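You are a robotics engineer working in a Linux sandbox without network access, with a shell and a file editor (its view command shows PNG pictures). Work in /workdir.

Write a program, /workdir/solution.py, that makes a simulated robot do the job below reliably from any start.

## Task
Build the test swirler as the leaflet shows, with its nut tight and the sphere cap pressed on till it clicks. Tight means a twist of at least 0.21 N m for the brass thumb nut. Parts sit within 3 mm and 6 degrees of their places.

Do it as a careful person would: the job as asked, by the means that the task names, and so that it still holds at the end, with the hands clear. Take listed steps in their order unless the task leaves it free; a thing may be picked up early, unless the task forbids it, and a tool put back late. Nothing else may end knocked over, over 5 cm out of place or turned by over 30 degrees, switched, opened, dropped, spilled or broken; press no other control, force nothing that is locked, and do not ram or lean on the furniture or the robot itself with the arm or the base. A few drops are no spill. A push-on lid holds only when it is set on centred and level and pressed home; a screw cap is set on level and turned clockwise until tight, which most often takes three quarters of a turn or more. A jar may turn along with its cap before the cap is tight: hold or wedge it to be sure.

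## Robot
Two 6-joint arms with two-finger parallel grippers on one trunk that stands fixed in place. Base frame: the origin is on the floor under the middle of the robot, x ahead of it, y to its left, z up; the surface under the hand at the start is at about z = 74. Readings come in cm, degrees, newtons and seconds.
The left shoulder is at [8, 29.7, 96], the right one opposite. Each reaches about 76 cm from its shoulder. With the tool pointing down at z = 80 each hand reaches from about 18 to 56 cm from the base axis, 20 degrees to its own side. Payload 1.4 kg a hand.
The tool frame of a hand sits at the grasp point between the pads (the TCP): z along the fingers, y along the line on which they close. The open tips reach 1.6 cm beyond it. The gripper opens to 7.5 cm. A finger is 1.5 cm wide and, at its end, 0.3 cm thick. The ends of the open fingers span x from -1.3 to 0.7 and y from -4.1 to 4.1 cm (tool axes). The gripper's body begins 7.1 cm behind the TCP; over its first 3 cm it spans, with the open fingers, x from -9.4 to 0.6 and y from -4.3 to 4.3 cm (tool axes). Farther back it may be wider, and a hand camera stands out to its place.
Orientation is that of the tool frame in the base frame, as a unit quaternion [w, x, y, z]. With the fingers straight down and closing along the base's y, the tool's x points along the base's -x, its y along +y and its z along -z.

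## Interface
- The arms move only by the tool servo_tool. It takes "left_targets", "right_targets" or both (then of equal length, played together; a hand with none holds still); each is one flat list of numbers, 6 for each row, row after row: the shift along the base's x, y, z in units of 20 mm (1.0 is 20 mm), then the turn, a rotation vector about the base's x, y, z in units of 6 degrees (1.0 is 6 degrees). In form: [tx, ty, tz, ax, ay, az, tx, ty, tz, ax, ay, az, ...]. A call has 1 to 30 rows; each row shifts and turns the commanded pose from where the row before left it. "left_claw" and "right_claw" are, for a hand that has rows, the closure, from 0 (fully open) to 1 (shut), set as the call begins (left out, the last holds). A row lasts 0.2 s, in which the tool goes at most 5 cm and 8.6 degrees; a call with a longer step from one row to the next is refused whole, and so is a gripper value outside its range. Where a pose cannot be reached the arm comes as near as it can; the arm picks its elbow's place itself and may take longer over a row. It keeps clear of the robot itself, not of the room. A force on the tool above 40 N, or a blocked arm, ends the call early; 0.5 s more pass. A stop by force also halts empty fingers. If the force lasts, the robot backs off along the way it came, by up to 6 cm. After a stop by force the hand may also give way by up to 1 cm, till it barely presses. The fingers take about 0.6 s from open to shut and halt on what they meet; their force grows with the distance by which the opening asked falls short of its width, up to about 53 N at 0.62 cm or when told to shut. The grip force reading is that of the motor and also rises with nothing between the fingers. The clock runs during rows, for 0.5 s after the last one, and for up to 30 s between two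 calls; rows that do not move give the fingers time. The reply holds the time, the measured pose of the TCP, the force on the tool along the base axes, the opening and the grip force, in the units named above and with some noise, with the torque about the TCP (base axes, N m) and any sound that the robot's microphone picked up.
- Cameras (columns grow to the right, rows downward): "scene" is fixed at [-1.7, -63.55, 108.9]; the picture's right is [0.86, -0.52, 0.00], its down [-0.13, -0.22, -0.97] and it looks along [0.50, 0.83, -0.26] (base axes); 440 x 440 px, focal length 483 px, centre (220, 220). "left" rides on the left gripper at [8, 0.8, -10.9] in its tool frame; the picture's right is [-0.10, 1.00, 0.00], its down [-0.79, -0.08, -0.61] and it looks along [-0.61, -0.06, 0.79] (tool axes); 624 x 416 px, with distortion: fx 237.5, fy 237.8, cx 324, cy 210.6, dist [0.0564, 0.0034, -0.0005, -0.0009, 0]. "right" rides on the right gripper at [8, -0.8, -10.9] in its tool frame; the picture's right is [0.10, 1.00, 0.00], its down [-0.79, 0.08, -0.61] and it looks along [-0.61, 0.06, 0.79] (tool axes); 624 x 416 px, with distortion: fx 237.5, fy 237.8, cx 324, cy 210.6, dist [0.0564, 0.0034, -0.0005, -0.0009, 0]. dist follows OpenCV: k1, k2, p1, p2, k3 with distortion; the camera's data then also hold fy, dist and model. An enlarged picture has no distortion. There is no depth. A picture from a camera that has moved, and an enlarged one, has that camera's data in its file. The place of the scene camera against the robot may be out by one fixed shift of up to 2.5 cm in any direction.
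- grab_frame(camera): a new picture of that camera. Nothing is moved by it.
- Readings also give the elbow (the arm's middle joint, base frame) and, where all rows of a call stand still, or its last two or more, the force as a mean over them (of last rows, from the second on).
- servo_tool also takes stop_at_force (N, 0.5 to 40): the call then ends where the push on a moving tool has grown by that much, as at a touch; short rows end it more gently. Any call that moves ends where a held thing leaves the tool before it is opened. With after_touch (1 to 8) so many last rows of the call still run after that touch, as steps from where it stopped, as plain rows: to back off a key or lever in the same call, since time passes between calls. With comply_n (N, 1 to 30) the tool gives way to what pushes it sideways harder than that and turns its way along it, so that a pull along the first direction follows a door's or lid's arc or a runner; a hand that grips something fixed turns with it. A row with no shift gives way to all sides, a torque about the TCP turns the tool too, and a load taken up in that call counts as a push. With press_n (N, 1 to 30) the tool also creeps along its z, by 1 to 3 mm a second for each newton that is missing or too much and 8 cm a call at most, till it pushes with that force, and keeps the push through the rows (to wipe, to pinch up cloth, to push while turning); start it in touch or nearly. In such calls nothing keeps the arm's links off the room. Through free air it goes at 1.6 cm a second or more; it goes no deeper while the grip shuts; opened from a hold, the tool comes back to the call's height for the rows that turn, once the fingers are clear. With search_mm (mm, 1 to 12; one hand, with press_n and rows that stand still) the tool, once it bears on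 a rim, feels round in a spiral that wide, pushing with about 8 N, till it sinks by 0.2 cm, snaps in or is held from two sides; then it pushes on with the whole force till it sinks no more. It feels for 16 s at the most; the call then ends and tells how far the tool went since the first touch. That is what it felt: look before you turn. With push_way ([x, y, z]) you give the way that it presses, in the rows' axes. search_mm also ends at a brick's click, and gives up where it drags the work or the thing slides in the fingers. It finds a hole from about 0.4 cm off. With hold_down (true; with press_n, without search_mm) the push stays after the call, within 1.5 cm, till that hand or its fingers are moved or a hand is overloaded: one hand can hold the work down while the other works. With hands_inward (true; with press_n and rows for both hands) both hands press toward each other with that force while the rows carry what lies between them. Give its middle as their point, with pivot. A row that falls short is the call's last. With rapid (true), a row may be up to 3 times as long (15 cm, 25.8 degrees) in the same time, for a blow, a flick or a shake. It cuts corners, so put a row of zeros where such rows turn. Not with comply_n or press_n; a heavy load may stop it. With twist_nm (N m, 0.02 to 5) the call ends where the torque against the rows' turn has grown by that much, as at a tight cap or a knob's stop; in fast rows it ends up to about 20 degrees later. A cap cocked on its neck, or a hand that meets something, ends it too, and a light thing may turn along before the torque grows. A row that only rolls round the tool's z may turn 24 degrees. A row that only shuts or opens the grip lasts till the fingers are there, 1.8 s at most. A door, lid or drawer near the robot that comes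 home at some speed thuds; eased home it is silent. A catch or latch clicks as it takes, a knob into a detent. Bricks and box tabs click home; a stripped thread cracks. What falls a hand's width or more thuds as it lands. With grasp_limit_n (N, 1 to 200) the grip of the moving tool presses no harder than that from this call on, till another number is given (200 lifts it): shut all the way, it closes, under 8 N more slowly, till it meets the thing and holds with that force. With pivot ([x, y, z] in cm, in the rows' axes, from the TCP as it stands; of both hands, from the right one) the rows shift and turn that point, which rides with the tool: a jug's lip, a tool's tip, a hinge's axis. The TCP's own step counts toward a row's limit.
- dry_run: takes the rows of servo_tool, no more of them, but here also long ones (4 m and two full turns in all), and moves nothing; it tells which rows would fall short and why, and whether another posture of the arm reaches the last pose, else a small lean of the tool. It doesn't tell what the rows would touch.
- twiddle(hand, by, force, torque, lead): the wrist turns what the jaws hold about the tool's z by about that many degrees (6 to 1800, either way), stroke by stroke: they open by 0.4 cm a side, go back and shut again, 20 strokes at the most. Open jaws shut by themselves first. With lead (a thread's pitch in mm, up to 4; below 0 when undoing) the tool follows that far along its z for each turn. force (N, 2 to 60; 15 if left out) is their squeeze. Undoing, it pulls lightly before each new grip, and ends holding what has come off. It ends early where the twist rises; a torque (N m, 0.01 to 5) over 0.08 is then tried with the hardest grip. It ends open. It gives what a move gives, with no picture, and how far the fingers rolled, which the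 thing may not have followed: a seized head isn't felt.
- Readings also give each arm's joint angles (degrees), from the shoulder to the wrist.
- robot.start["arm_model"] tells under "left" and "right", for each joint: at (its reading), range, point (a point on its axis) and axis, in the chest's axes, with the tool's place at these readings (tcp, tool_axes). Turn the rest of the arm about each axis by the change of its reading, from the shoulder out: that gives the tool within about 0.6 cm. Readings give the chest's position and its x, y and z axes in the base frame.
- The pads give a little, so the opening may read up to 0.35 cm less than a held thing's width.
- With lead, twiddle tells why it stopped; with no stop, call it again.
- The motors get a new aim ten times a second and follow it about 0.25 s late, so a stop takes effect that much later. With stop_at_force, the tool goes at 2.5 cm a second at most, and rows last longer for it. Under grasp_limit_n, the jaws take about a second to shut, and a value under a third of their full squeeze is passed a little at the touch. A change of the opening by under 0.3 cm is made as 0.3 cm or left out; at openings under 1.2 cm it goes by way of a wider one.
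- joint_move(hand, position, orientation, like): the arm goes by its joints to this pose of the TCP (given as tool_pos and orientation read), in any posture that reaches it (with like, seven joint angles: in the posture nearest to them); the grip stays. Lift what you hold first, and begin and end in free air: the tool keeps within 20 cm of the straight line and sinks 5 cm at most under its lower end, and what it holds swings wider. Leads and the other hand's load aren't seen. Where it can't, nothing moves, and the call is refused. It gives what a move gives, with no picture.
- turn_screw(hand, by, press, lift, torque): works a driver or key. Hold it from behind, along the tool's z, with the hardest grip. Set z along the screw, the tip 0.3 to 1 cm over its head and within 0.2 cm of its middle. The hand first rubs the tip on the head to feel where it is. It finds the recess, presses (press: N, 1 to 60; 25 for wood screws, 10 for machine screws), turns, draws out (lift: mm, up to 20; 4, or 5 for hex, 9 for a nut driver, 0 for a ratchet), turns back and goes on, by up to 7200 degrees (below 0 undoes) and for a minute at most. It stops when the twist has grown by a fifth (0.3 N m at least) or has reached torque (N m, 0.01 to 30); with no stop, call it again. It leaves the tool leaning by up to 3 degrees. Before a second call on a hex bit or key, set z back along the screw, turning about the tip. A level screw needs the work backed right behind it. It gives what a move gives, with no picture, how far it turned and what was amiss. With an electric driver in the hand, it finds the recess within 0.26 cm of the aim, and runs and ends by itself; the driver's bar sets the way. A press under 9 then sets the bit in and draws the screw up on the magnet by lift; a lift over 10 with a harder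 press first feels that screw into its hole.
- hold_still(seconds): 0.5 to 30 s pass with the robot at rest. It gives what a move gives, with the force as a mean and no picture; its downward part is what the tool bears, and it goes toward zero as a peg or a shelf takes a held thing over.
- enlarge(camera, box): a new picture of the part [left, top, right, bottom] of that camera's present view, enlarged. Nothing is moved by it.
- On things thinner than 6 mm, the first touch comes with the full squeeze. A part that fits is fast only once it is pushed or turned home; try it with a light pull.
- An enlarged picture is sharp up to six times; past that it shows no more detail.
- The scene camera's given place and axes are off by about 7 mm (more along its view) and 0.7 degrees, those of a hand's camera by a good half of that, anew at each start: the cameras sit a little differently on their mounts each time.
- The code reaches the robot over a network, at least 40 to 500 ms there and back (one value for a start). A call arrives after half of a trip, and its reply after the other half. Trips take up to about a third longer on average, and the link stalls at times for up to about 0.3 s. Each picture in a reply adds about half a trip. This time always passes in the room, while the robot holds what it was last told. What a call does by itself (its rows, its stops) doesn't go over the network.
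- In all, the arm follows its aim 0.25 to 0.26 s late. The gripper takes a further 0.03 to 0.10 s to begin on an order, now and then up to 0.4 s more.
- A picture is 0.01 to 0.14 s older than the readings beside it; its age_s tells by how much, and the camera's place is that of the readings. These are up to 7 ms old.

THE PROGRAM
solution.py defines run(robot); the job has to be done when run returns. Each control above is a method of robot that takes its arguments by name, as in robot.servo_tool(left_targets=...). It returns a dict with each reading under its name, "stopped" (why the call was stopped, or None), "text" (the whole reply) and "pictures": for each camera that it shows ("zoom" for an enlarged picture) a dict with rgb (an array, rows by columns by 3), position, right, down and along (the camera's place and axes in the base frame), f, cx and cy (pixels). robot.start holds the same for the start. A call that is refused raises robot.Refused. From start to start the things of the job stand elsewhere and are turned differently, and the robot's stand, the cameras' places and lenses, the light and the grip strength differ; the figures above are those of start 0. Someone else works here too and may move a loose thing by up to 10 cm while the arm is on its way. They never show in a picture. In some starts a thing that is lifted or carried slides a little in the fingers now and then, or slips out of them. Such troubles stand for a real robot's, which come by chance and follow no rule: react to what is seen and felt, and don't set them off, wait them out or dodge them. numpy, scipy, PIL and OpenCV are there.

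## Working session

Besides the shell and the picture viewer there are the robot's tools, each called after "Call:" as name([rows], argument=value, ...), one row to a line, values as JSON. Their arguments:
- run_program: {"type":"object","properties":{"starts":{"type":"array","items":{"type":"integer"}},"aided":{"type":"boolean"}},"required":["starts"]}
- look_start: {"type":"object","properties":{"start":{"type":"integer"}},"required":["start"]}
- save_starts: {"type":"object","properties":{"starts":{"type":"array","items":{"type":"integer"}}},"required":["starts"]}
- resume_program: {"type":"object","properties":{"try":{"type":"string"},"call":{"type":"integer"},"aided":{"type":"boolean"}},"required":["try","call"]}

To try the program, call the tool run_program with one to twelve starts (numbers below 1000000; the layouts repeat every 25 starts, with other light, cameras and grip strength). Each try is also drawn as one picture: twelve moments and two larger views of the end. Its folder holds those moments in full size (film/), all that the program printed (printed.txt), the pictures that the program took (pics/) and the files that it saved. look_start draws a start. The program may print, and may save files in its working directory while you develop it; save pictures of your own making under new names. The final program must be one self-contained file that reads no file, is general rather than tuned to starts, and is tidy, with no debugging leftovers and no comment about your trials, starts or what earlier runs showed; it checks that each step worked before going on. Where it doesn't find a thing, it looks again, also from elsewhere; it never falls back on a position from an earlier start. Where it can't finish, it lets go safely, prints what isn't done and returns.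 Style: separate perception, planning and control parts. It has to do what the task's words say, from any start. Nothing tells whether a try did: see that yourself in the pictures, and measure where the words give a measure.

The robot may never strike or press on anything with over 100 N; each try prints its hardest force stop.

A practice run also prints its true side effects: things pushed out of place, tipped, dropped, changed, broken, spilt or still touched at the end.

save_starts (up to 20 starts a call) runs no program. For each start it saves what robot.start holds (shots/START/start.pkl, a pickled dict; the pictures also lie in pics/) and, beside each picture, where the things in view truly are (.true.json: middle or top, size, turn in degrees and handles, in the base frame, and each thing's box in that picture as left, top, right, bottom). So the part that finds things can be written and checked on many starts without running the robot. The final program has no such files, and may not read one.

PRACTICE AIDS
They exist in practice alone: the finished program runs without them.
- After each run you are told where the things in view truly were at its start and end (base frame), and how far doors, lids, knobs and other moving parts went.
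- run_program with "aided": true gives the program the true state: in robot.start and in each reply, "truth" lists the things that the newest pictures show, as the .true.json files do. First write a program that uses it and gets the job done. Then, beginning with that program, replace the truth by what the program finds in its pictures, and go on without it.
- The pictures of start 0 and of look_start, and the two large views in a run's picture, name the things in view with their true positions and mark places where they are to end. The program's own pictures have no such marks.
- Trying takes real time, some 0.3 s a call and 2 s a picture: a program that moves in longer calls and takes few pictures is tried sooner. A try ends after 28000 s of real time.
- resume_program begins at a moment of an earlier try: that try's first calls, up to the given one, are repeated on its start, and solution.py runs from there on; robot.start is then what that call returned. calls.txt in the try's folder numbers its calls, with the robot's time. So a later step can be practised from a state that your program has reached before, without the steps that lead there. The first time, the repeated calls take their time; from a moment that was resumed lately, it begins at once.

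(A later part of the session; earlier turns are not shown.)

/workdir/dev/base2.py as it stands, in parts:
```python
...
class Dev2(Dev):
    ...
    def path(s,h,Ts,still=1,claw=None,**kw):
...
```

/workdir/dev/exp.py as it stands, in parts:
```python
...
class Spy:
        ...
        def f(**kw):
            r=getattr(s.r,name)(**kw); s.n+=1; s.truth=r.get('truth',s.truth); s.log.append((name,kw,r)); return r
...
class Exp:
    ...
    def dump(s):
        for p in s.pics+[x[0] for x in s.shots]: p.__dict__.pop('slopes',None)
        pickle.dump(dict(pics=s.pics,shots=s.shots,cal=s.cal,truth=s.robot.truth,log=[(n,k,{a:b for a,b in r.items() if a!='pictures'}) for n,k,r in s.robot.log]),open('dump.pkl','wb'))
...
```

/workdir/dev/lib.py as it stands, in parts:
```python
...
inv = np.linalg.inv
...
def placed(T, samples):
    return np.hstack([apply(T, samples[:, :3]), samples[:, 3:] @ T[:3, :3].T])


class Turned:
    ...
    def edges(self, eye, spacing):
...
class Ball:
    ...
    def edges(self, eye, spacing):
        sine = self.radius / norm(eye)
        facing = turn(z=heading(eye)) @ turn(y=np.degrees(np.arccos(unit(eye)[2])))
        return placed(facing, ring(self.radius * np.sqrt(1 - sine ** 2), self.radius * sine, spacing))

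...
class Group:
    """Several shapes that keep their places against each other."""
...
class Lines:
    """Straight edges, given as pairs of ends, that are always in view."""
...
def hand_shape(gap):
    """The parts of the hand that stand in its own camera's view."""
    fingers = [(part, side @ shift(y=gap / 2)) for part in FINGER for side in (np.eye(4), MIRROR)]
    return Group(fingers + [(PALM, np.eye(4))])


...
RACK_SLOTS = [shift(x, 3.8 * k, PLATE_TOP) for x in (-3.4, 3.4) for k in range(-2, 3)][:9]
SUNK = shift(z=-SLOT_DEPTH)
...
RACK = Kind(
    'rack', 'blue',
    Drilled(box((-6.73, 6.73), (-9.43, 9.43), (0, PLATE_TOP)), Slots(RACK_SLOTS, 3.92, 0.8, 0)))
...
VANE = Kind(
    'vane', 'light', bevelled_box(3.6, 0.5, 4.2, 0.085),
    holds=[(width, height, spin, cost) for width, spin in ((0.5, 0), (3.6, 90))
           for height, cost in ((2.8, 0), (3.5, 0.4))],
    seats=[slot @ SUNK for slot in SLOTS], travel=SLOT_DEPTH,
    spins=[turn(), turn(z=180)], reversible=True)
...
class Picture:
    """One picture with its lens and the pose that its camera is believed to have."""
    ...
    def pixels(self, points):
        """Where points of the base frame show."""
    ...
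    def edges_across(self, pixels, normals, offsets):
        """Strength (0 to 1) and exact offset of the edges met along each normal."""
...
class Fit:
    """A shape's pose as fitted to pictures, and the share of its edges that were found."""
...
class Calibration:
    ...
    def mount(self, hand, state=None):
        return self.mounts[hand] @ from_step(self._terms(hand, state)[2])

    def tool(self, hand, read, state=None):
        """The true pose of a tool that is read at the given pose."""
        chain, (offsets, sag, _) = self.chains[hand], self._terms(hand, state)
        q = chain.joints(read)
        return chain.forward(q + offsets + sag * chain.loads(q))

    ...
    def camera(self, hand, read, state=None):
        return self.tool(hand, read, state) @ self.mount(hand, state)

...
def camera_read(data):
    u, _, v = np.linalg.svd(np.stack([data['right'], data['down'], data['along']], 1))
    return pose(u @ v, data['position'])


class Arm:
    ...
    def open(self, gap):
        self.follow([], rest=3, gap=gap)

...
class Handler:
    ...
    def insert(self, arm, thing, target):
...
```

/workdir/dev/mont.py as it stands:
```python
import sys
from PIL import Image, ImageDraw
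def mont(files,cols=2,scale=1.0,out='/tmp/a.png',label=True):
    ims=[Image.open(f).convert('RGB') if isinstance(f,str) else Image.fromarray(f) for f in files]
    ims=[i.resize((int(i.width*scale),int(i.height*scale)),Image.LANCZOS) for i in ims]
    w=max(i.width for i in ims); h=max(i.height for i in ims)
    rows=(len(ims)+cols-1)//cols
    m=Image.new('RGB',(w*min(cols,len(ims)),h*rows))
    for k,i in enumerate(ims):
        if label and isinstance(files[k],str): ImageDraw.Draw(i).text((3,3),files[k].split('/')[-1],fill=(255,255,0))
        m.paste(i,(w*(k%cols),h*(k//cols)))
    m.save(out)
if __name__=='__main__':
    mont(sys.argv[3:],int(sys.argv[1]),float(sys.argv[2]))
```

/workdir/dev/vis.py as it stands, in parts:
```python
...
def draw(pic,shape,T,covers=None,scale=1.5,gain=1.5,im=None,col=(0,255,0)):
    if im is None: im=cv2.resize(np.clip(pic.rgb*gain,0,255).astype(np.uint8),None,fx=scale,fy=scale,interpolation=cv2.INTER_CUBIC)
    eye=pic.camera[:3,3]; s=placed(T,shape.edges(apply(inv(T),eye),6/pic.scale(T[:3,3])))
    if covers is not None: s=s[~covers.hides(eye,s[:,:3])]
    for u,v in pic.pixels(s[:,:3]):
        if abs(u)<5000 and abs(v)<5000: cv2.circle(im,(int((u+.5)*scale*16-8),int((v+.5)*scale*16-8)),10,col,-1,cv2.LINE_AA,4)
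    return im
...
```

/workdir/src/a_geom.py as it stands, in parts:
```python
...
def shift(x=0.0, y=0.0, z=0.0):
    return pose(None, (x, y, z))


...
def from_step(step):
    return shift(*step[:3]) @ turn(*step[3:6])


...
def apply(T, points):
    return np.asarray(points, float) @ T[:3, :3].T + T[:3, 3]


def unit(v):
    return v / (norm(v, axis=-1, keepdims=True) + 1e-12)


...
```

View /tmp/a.png

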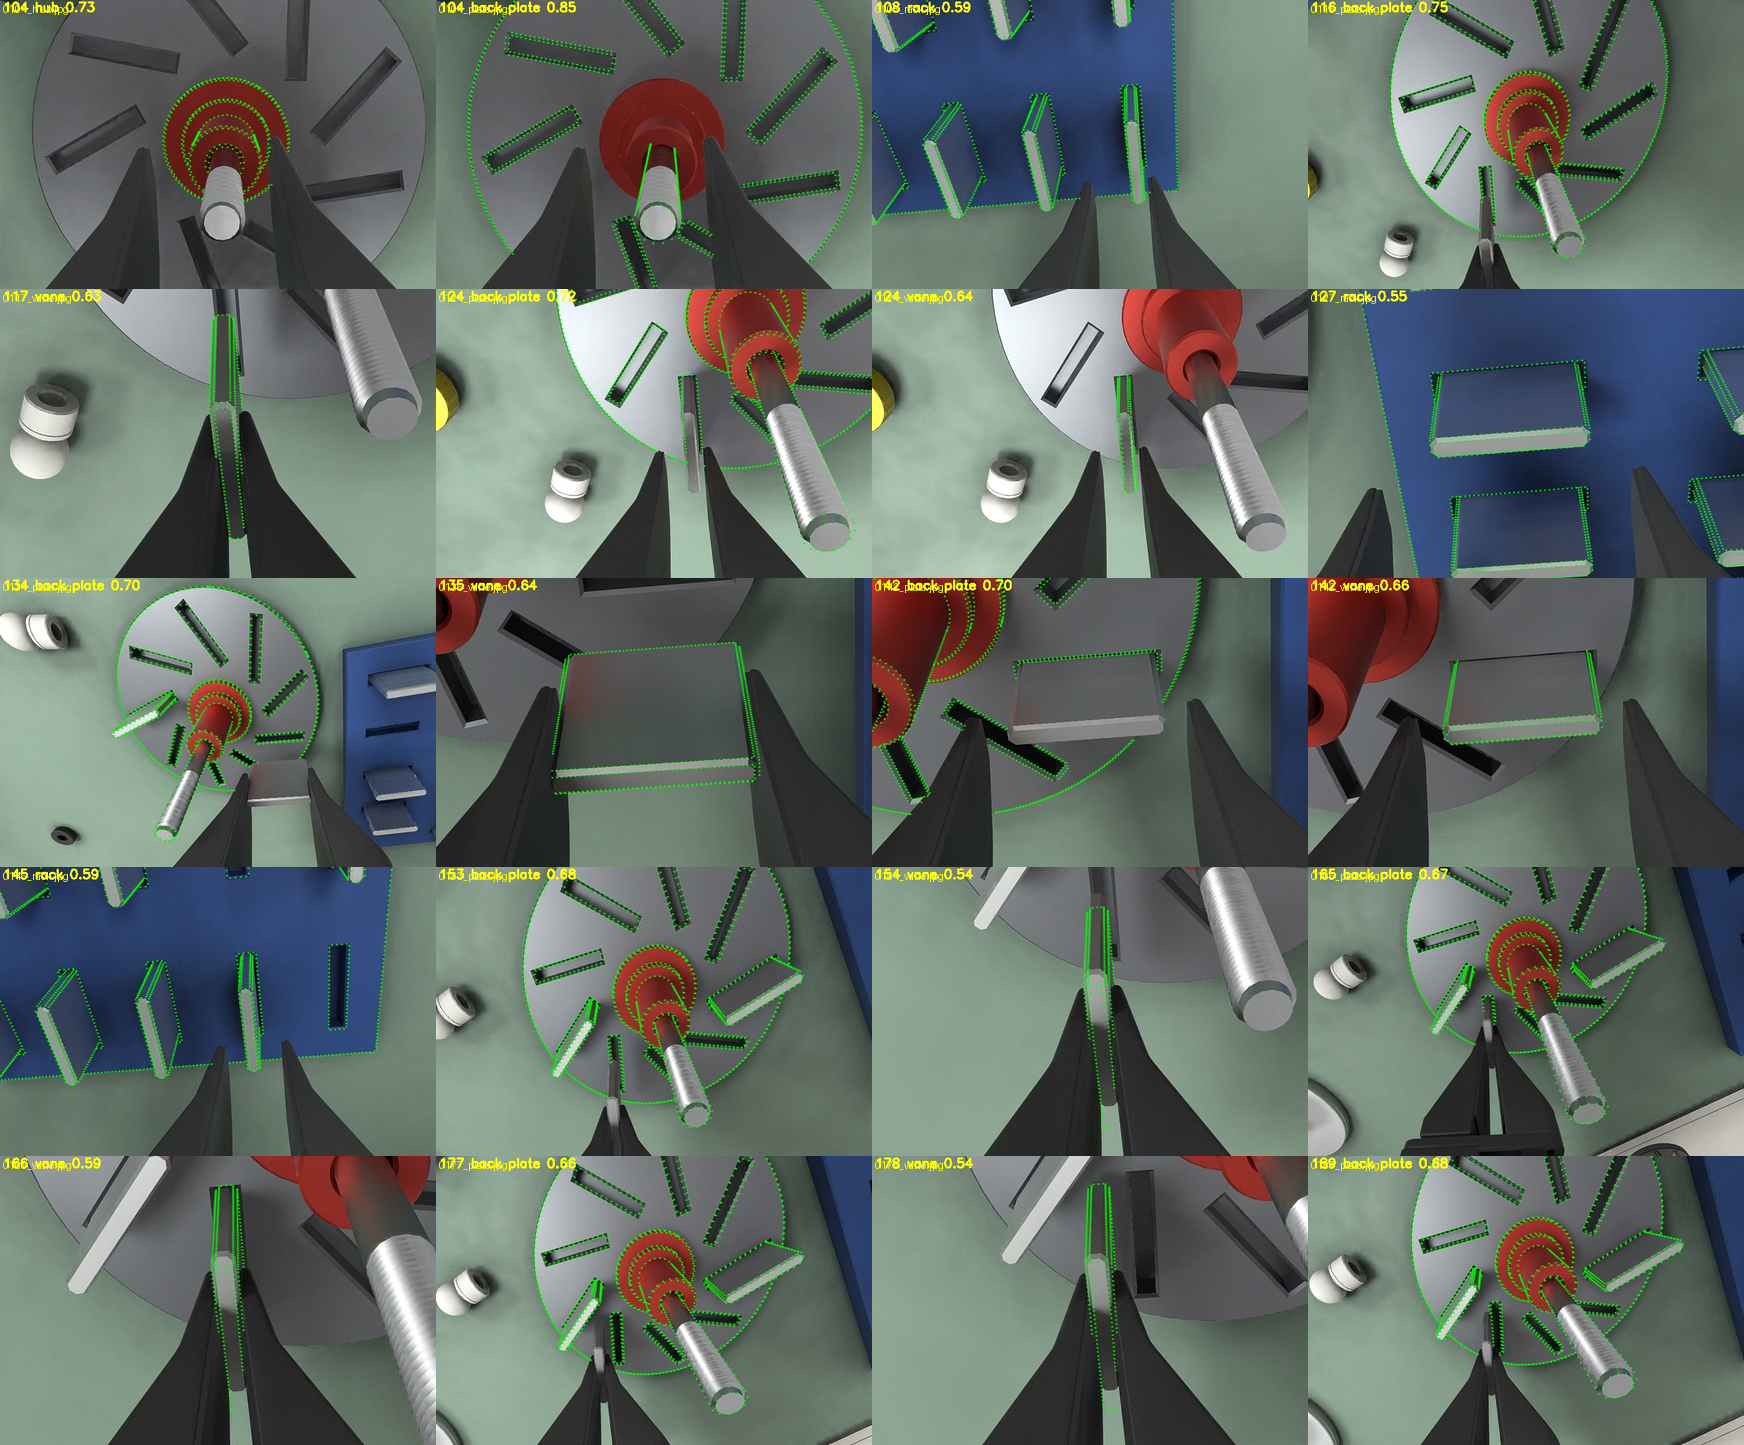

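```bash
cd /workdir; ls runs/011_start8/pics/*.png | tail -24 | xargs -n1 basename | tr '\n' ' '; cat > dev/peek.py <<'E'
import sys,glob,pickle,json; sys.path.insert(0,'/workdir/dev')
from exp import *
from PIL import Image
from mont import mont
def pics(run):
    d=glob.glob('/workdir/runs/%03d_*'%run)[0]
    calls=[int(l.split()[0]) for l in open(d+'/calls.txt') if l.split()[-1] in('enlarge','grab_frame')]
    fs=[f for f in sorted(glob.glob(d+'/pics/*.png'),key=lambda f:int(f.split('/')[-1].split('_')[0])) if not f.split('/')[-1].startswith('000')]
    return dict(zip(calls[-len(fs):],fs))
if __name__=='__main__':
    P=pics(int(sys.argv[1])); g=float(sys.argv[4])
    mont([np.clip(255*(np.array(Image.open(P[int(n)]).convert('RGB'))/255)**(1/g),0,255).astype(np.uint8) for n in sys.argv[5:]],int(sys.argv[2]),float(sys.argv[3]))
E
python3 dev/peek.py 11 2 1.4 1.6 117 154 166 145
```

```text
080_right.png 086_zoom.png 096_zoom.png 106_zoom.png 116_zoom.png 117_zoom.png 128_zoom.png 133_zoom.png 143_zoom.png 144_zoom.png 152_zoom.png 155_zoom.png 163_zoom.png 164_zoom.png 172_zoom.png 176_zoom.png 185_zoom.png 186_zoom.png 198_zoom.png 199_zoom.png 211_zoom.png 212_zoom.png 224_zoom.png 225_zoom.png 
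```

View /tmp/a.png

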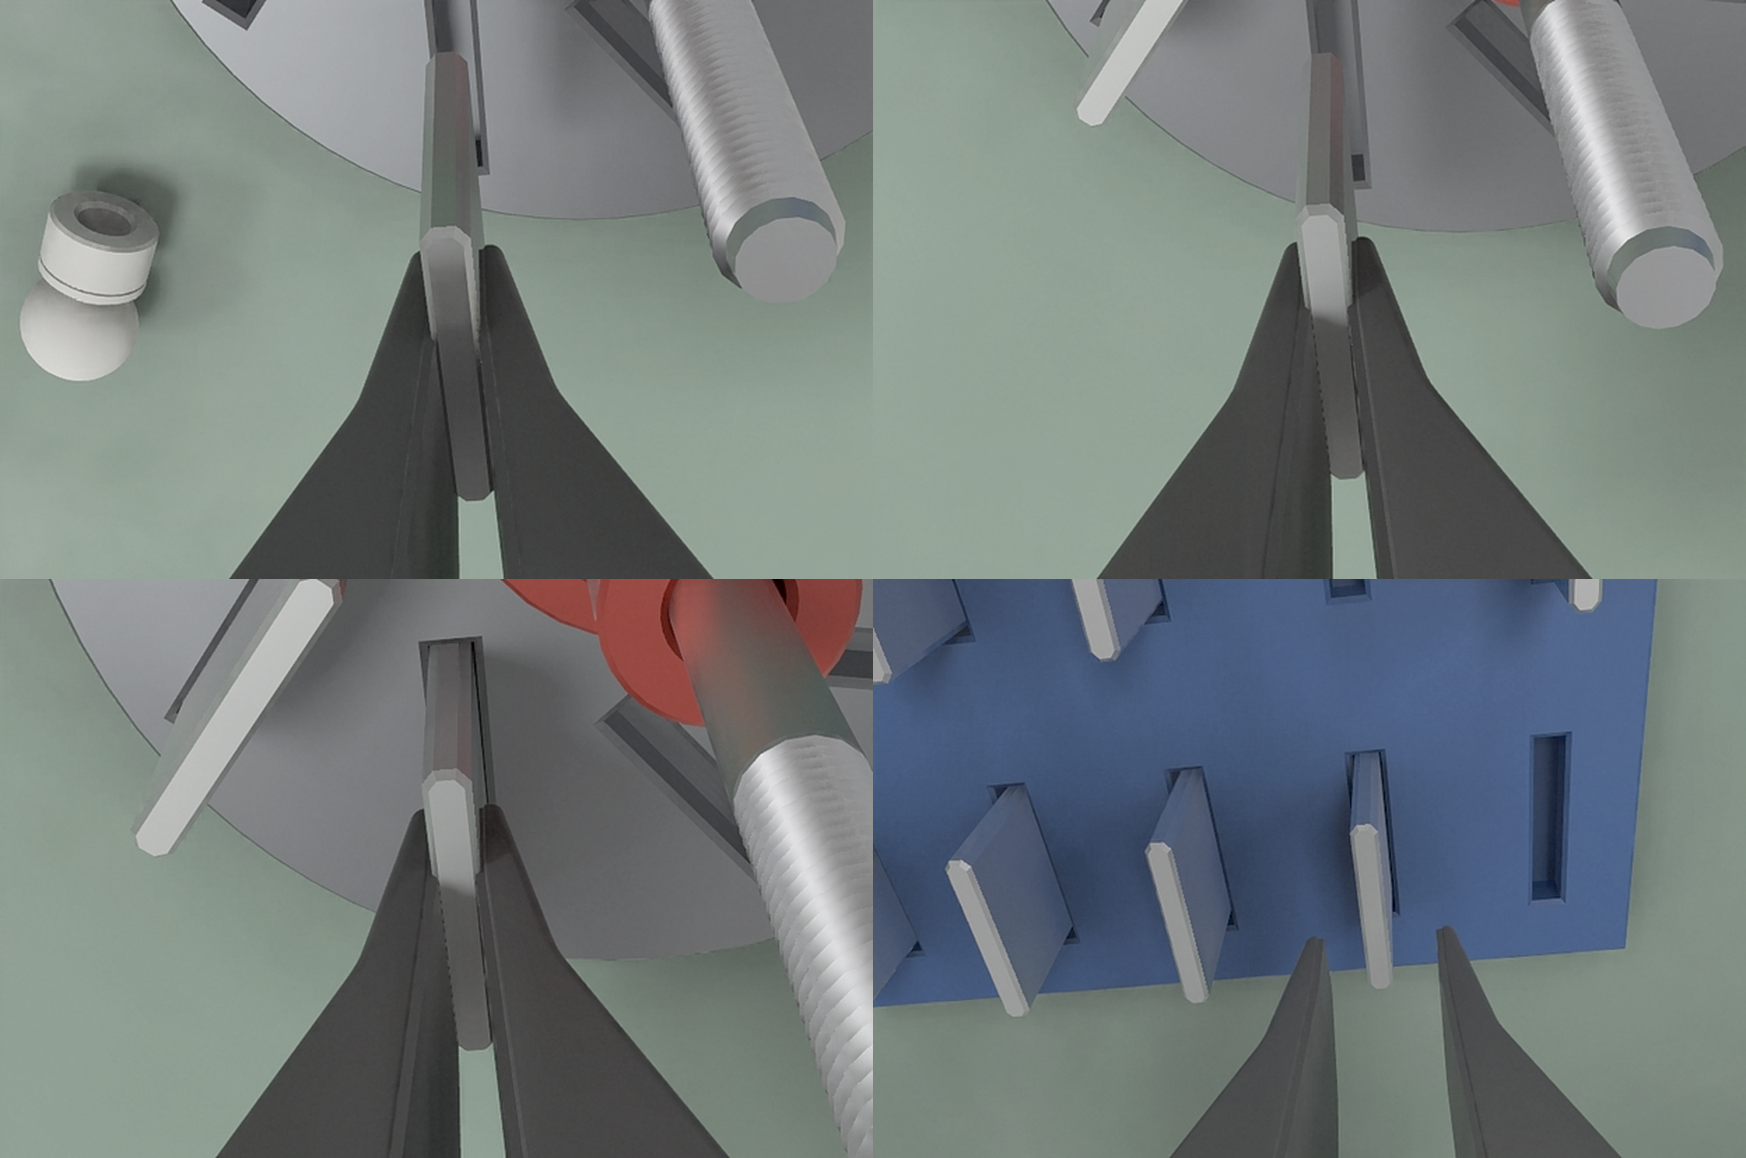

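```bash
cd /workdir; cat > /tmp/h1.py <<'E'
import sys; sys.path.insert(0,'/workdir/dev')
from peek import *
import vis
d=pickle.load(open('runs/011_start8/dump.pkl','rb')); cal=d['cal']; P=pics(11)
def load(n):
    data=json.load(open(P[n].replace('.png','.json'))); data['rgb']=np.array(Image.open(P[n]).convert('RGB'))
    return Picture(data,cal.mount('left'))
nom=inv(VANE.grips[0].pose); ims=[]
for n in (117,154,166,178,190):
    p=load(n); eye=p.camera[:3,3]
    T=shift(y=-.04)@nom
    s=placed(T,VANE.shape.edges(apply(inv(T),eye),.11)); s=s[abs(s[:,4])>.9]; s=s[abs(s[:,1]+.04)<.01]
    print(n,s[:,[0,2]].round(2).tolist())
    px=p.pixels(s[:,:3]); al=unit(p.pixels(s[:,:3]+.01*s[:,3:])-px); nr=al[:,::-1]*[1,-1]; nr*=np.sign(nr[:,1:])
    o=np.arange(-45,45.01,.25); st,ex=p.edges_across(px,nr,o)
    for k in range(len(s)): print('   ',[(round(float(e),1),round(float(w),2)) for e,w in zip(ex[k],st[k]) if w>.3], 'J',[round(float((p.pixels(apply(shift(z=1)@from_step(dd)@shift(z=-1),s[k,:3]))-px[k])@nr[k]*100),1) for dd in np.eye(6)[[0,2,4]]*.01])
    ims.append(vis.draw(p,VANE.shape,T,scale=1.3,gain=1.7)[:,250:560])
mont(ims,5,1)
E
python3 /tmp/h1.py
```

```text
117 []Traceback (most recent call last):
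  File "/tmp/h1.py", line 15, in <module>
    o=np.arange(-45,45.01,.25); st,ex=p.edges_across(px,nr,o)
                                      ~~~~~~~~~~~~~~^^^^^^^^^
  File "/workdir/dev/lib.py", line 613, in edges_across
    taken = cv2.remap(self.slopes[k], spots.astype(np.float32), None, cv2.INTER_CUBIC)
cv2.error: OpenCV(4.12.0) /io/opencv/modules/imgproc/src/imgwarp.cpp:1703: error: (-215:Assertion failed) !_map1.empty() in function 'remap'
```

View /tmp/a.png

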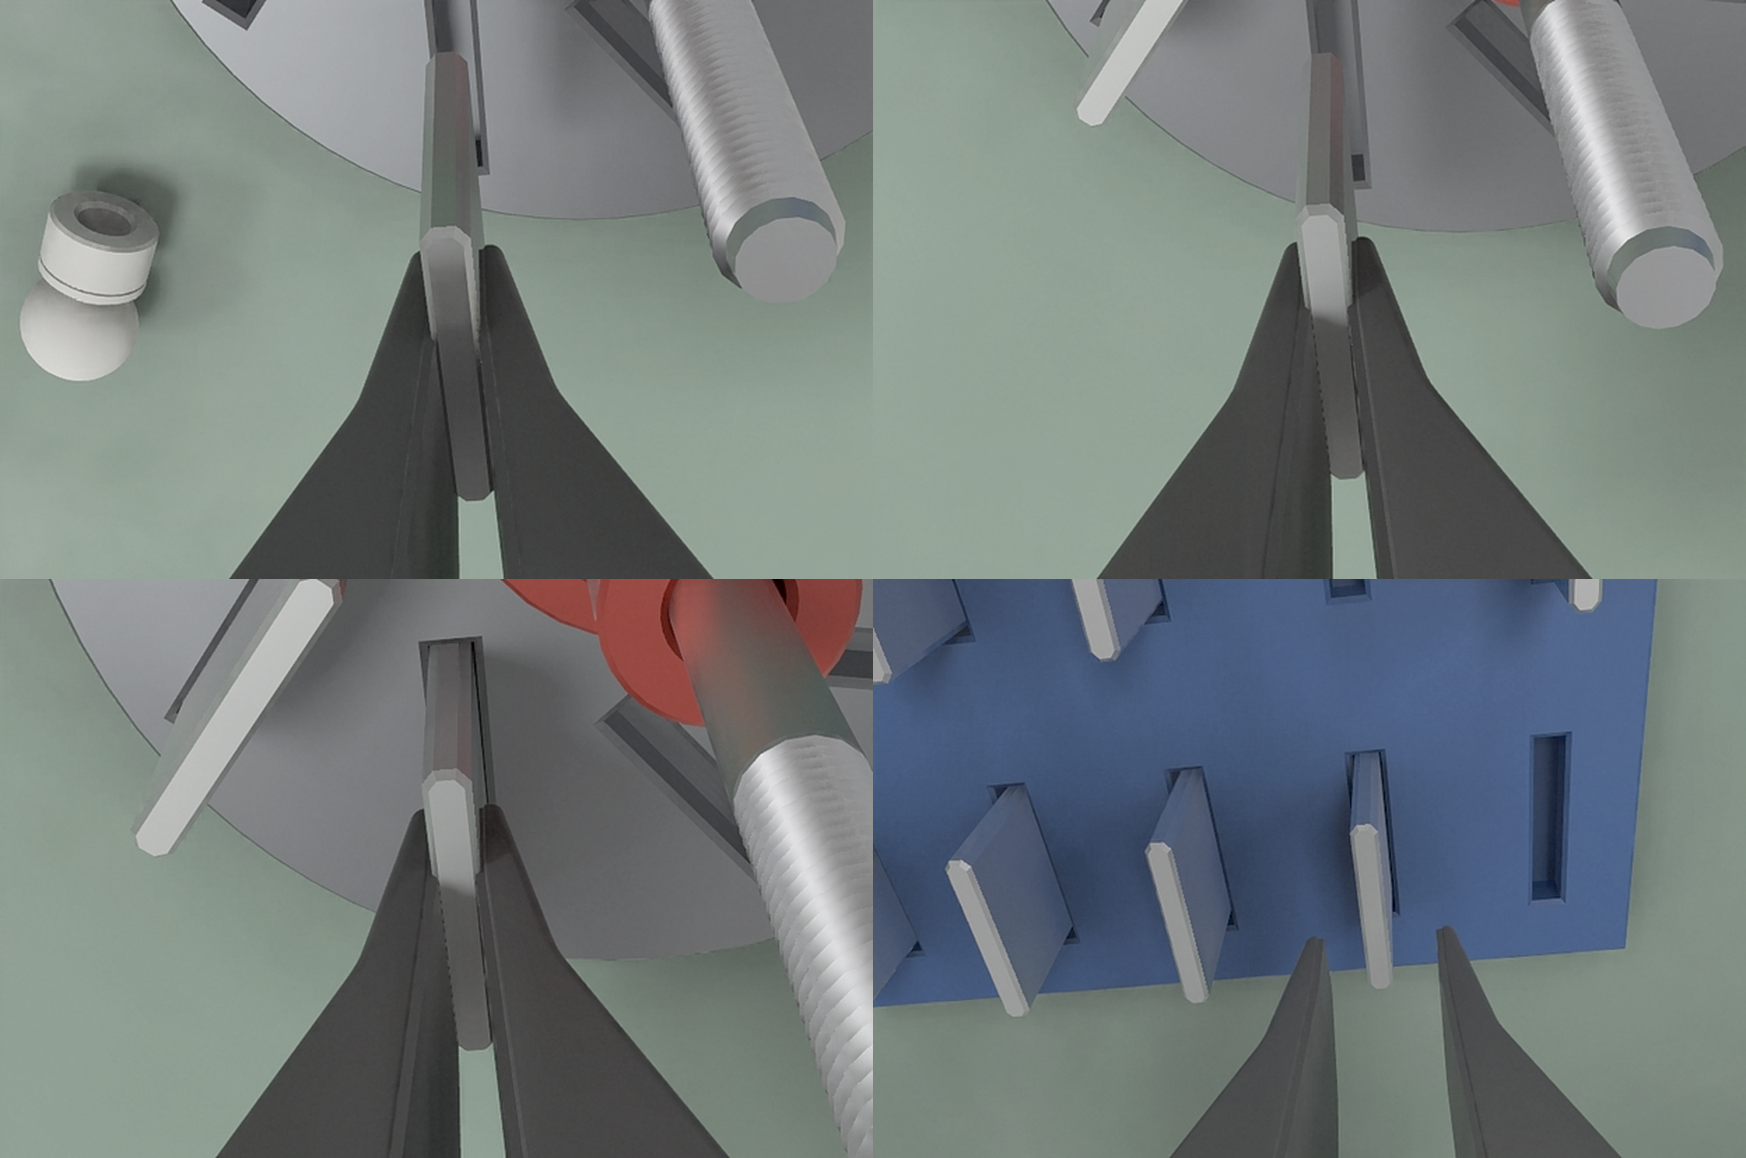

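```bash
cd /workdir; sed -i 's/apply(inv(T),eye),.11))/apply(inv(T),eye),.1))/' /tmp/h1.py; python3 /tmp/h1.py
```

```text
117 [[1.8, 3.72], [1.8, -0.32], [1.72, -0.4], [-1.8, -0.32], [-1.72, -0.4]]
    [(-43.7, 0.44), (-41.5, 0.4), (-35.4, 0.36), (-18.5, 0.39), (-15.5, 1.0), (-12.8, 0.48), (-2.4, 0.33), (14.2, 0.32)] J [-55.6, -25.0, -1.9]
    [(-22.6, 0.39), (-18.7, 0.33), (-16.0, 1.0), (-11.8, 0.4), (-7.5, 0.96), (0.6, 0.67), (3.7, 0.71), (11.4, 0.9), (14.3, 0.83), (19.6, 0.63), (23.2, 0.65), (26.5, 0.35), (30.5, 0.4), (35.2, 0.43), (39.3, 0.58), (43.5, 0.33)] J [-63.1, -38.4, 2.7]
    [(-31.3, 0.4), (-27.3, 0.3), (-24.7, 1.0), (-20.4, 0.39), (-16.2, 0.96), (-8.1, 0.67), (-4.9, 0.71), (0.4, 0.81), (2.8, 0.9), (5.6, 0.83), (11.0, 0.63), (14.5, 0.66), (17.8, 0.35), (21.8, 0.39), (26.6, 0.43), (30.6, 0.58), (34.9, 0.33), (41.0, 0.3)] J [-62.8, -38.9, 2.7]
    [(-43.5, 0.42), (-38.3, 0.53), (-23.4, 0.55), (-18.0, 0.41), (-16.1, 0.57), (-13.4, 1.0), (-10.6, 0.79)] J [-46.2, -42.8, -0.3]
    [(-43.5, 0.44), (-37.9, 0.51), (-23.2, 0.56), (-17.7, 0.42), (-13.1, 1.0), (-10.3, 0.8)] J [-46.6, -43.1, -0.2]
154 [[1.8, 3.72], [1.8, -0.32], [1.72, -0.4], [-1.8, -0.32], [-1.72, -0.4]]
    [(-43.5, 0.58), (-37.6, 0.45), (-19.9, 0.51), (-9.9, 1.0), (-7.1, 0.55)] J [-55.1, -24.7, -1.8]
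    [(-30.9, 0.32), (-28.8, 0.56), (-26.0, 1.0), (-21.8, 0.43), (-18.1, 1.0), (29.6, 0.55), (35.0, 0.46), (39.8, 0.42)] J [-62.5, -38.0, 2.6]
    [(-41.6, 0.3), (-39.3, 0.32), (-37.3, 0.56), (-34.5, 1.0), (-30.4, 0.43), (-26.6, 1.0), (21.0, 0.55), (26.4, 0.46), (31.2, 0.42)] J [-62.2, -38.6, 2.7]
    [(-40.3, 0.69), (-33.8, 0.44), (-31.1, 0.33), (-25.3, 0.71), (-21.2, 1.0), (-18.6, 0.42)] J [-45.8, -42.4, -0.3]
    [(-40.0, 0.68), (-33.6, 0.43), (-30.8, 0.36), (-25.1, 0.71), (-20.9, 1.0), (-18.3, 0.39)] J [-46.2, -42.7, -0.2]
166 [[1.8, 3.72], [1.8, -0.32], [1.72, -0.4], [-1.8, -0.32], [-1.72, -0.4]]
    [(2.6, 0.39), (5.3, 1.0), (8.6, 1.0), (15.2, 0.39), (28.5, 0.46), (35.2, 0.37)] J [-56.0, -25.1, -1.9]
    [(-27.4, 1.0), (-24.6, 0.42), (-22.4, 0.51), (-19.5, 0.99)] J [-63.5, -38.6, 2.7]
    [(-36.1, 1.0), (-33.3, 0.42), (-31.1, 0.52), (-28.1, 0.99), (37.0, 0.48)] J [-63.1, -39.2, 2.7]
    [(-43.3, 0.31), (-40.0, 0.54), (-32.6, 0.5), (-26.1, 0.4), (-23.7, 0.32), (-21.1, 1.0), (-18.2, 0.35)] J [-46.5, -43.0, -0.3]
    [(-43.0, 0.3), (-39.7, 0.54), (-32.3, 0.49), (-25.8, 0.39), (-20.8, 1.0), (-18.0, 0.36)] J [-46.9, -43.3, -0.2]
178 [[1.8, 3.72], [1.8, -0.32], [1.72, -0.4], [-1.8, -0.32], [-1.72, -0.4]]
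    [(-42.2, 0.79), (-30.3, 0.35), (-25.5, 0.64), (-21.6, 0.33), (-18.9, 0.55), (-8.3, 0.97), (21.1, 0.32), (36.6, 0.38)] J [-54.5, -24.5, -1.8]
    [(-44.6, 0.54), (-36.1, 0.56), (-33.7, 0.31), (-30.4, 0.48), (-26.7, 1.0), (-22.7, 0.34), (-19.0, 0.99), (39.2, 0.34), (43.1, 0.32)] J [-61.9, -37.6, 2.6]
    [(-44.5, 0.56), (-38.8, 0.48), (-35.2, 1.0), (-31.2, 0.34), (-27.5, 0.99), (30.7, 0.34), (34.6, 0.32)] J [-61.5, -38.2, 2.6]
    [(-39.5, 0.57), (-35.8, 0.41), (-31.9, 0.66), (-28.2, 0.41), (-24.9, 0.74), (-20.6, 1.0), (-17.5, 0.48)] J [-45.3, -41.9, -0.3]
    [(-39.2, 0.57), (-35.5, 0.38), (-31.6, 0.65), (-27.9, 0.41), (-24.6, 0.75), (-20.3, 1.0), (-17.3, 0.49)] J [-45.7, -42.2, -0.1]
190 [[1.8, 3.72], [1.8, -0.32], [1.72, -0.4], [-1.8, -0.32], [-1.72, -0.4]]
    [(-42.8, 0.39), (-30.0, 0.32), (-23.0, 0.43), (-10.5, 0.82), (-7.5, 0.99), (10.9, 0.42)] J [-54.0, -24.3, -1.8]
    [(-29.6, 0.45), (-26.9, 1.0), (-22.8, 0.6), (-19.2, 1.0), (32.3, 0.4), (44.2, 0.47)] J [-61.3, -37.3, 2.6]
    [(-38.0, 0.45), (-35.2, 1.0), (-31.2, 0.6), (-27.6, 1.0), (23.9, 0.4), (35.8, 0.47)] J [-61.0, -37.8, 2.6]
    [(-37.6, 0.47), (-35.1, 0.33), (-31.4, 0.5), (-28.2, 0.52), (-24.7, 0.55), (-20.2, 1.0), (-17.7, 0.59)] J [-44.9, -41.6, -0.3]
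    [(-37.3, 0.49), (-34.8, 0.33), (-31.1, 0.49), (-27.8, 0.51), (-24.4, 0.56), (-19.9, 1.0), (-17.4, 0.56)] J [-45.3, -41.9, -0.1]
```

```bash
cd /workdir; cat > /tmp/h2.py <<'E'
import sys; sys.path.insert(0,'/workdir/dev')
from peek import *
import vis
d=pickle.load(open('runs/011_start8/dump.pkl','rb')); cal=d['cal']; P=pics(11)
_,w,_,_=pickle.load(open('runs/011_start8/s0.pkl','rb'))
rack=[t for t in w.things if t.kind=='rack'][0]
def load(n):
    data=json.load(open(P[n].replace('.png','.json'))); data['rgb']=np.array(Image.open(P[n]).convert('RGB'))
    read=camera_read(data)@inv(cal.mounts['left']); p=Picture(data,cal.camera('left',read)); p.tool=cal.tool('left',read); return p
ims=[]
for n,gap,gone in ((108,1.9,()),(127,5,(5,)),(145,1.9,(5,0))):
    p=load(n); cov=Group([(hand_shape(gap),p.tool)])
    for gone in ([gone,tuple(0 if g==5 else 5 for g in gone)] if len(gone)==1 else [gone]):
      vs=Group([(VANE.shape,S@SUNK) for i,S in enumerate(RACK_SLOTS) if i not in gone])
      g=Group([(RACK.shape,np.eye(4)),(vs,np.eye(4))])
      f=Fit([p],g,rack.pose,(.6,.6,.2,.4,.4,2),cov); print(n,gone,round(f.support,2),f.step)
      tops=Lines([apply(S@SUNK,[[a*1.715,b*.165,4.2],[c*1.715,e*.165,4.2]]) for i,S in enumerate(RACK_SLOTS) if i not in gone for a,b,c,e in ((-1,1,1,1),(-1,-1,1,-1),(1,1,1,-1),(-1,1,-1,-1))])
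      f2=Fit([p],tops,f.pose,(.1,.1,.2,.4,.4,.5),cov); print('   tops',round(f2.support,2),f2.step)
      f3=Fit([p],RACK.shape,f.pose,(.1,.1,.2,.4,.4,.5),Group([(cov,np.eye(4)),(vs,f.pose)])); print('   rack',round(f3.support,2),f3.step)
    if n!=127: ims.append(vis.draw(p,g,f.pose,cov,scale=2.6,gain=1.9)[100:900,300:1500])
mont(ims,1,1)
E
python3 /tmp/h2.py
```

```text
108 () 0.59 [-0.393 -0.366 -0.275 -0.293  0.767  0.769]
   tops 0.54 [-0.058  0.02  -0.024  0.092 -0.174 -0.068]
   rack 0.79 [ 0.025 -0.032  0.05  -0.069  0.068 -0.03 ]
127 (5,) 0.56 [-0.187 -0.453 -0.121 -0.467 -0.013  0.639]
   tops 0.61 [-0.001  0.033 -0.032  0.134  0.077  0.007]
   rack 0.89 [ 0.011  0.075 -0.048 -0.212  0.139 -0.02 ]
127 (0,) 0.55 [-0.186 -0.456 -0.122 -0.497 -0.011  0.64 ]
   tops 0.61 [ 0.     0.033 -0.029  0.145  0.063 -0.008]
   rack 0.88 [ 0.011  0.077 -0.047 -0.197  0.142 -0.022]
145 (5, 0) 0.59 [-0.379 -0.386 -0.183 -0.385  0.729  0.673]
   tops 0.49 [-0.022  0.002 -0.005  0.002  0.028 -0.005]
   rack 0.84 [-0.055 -0.007 -0.031 -0.075 -0.412  0.125]
```

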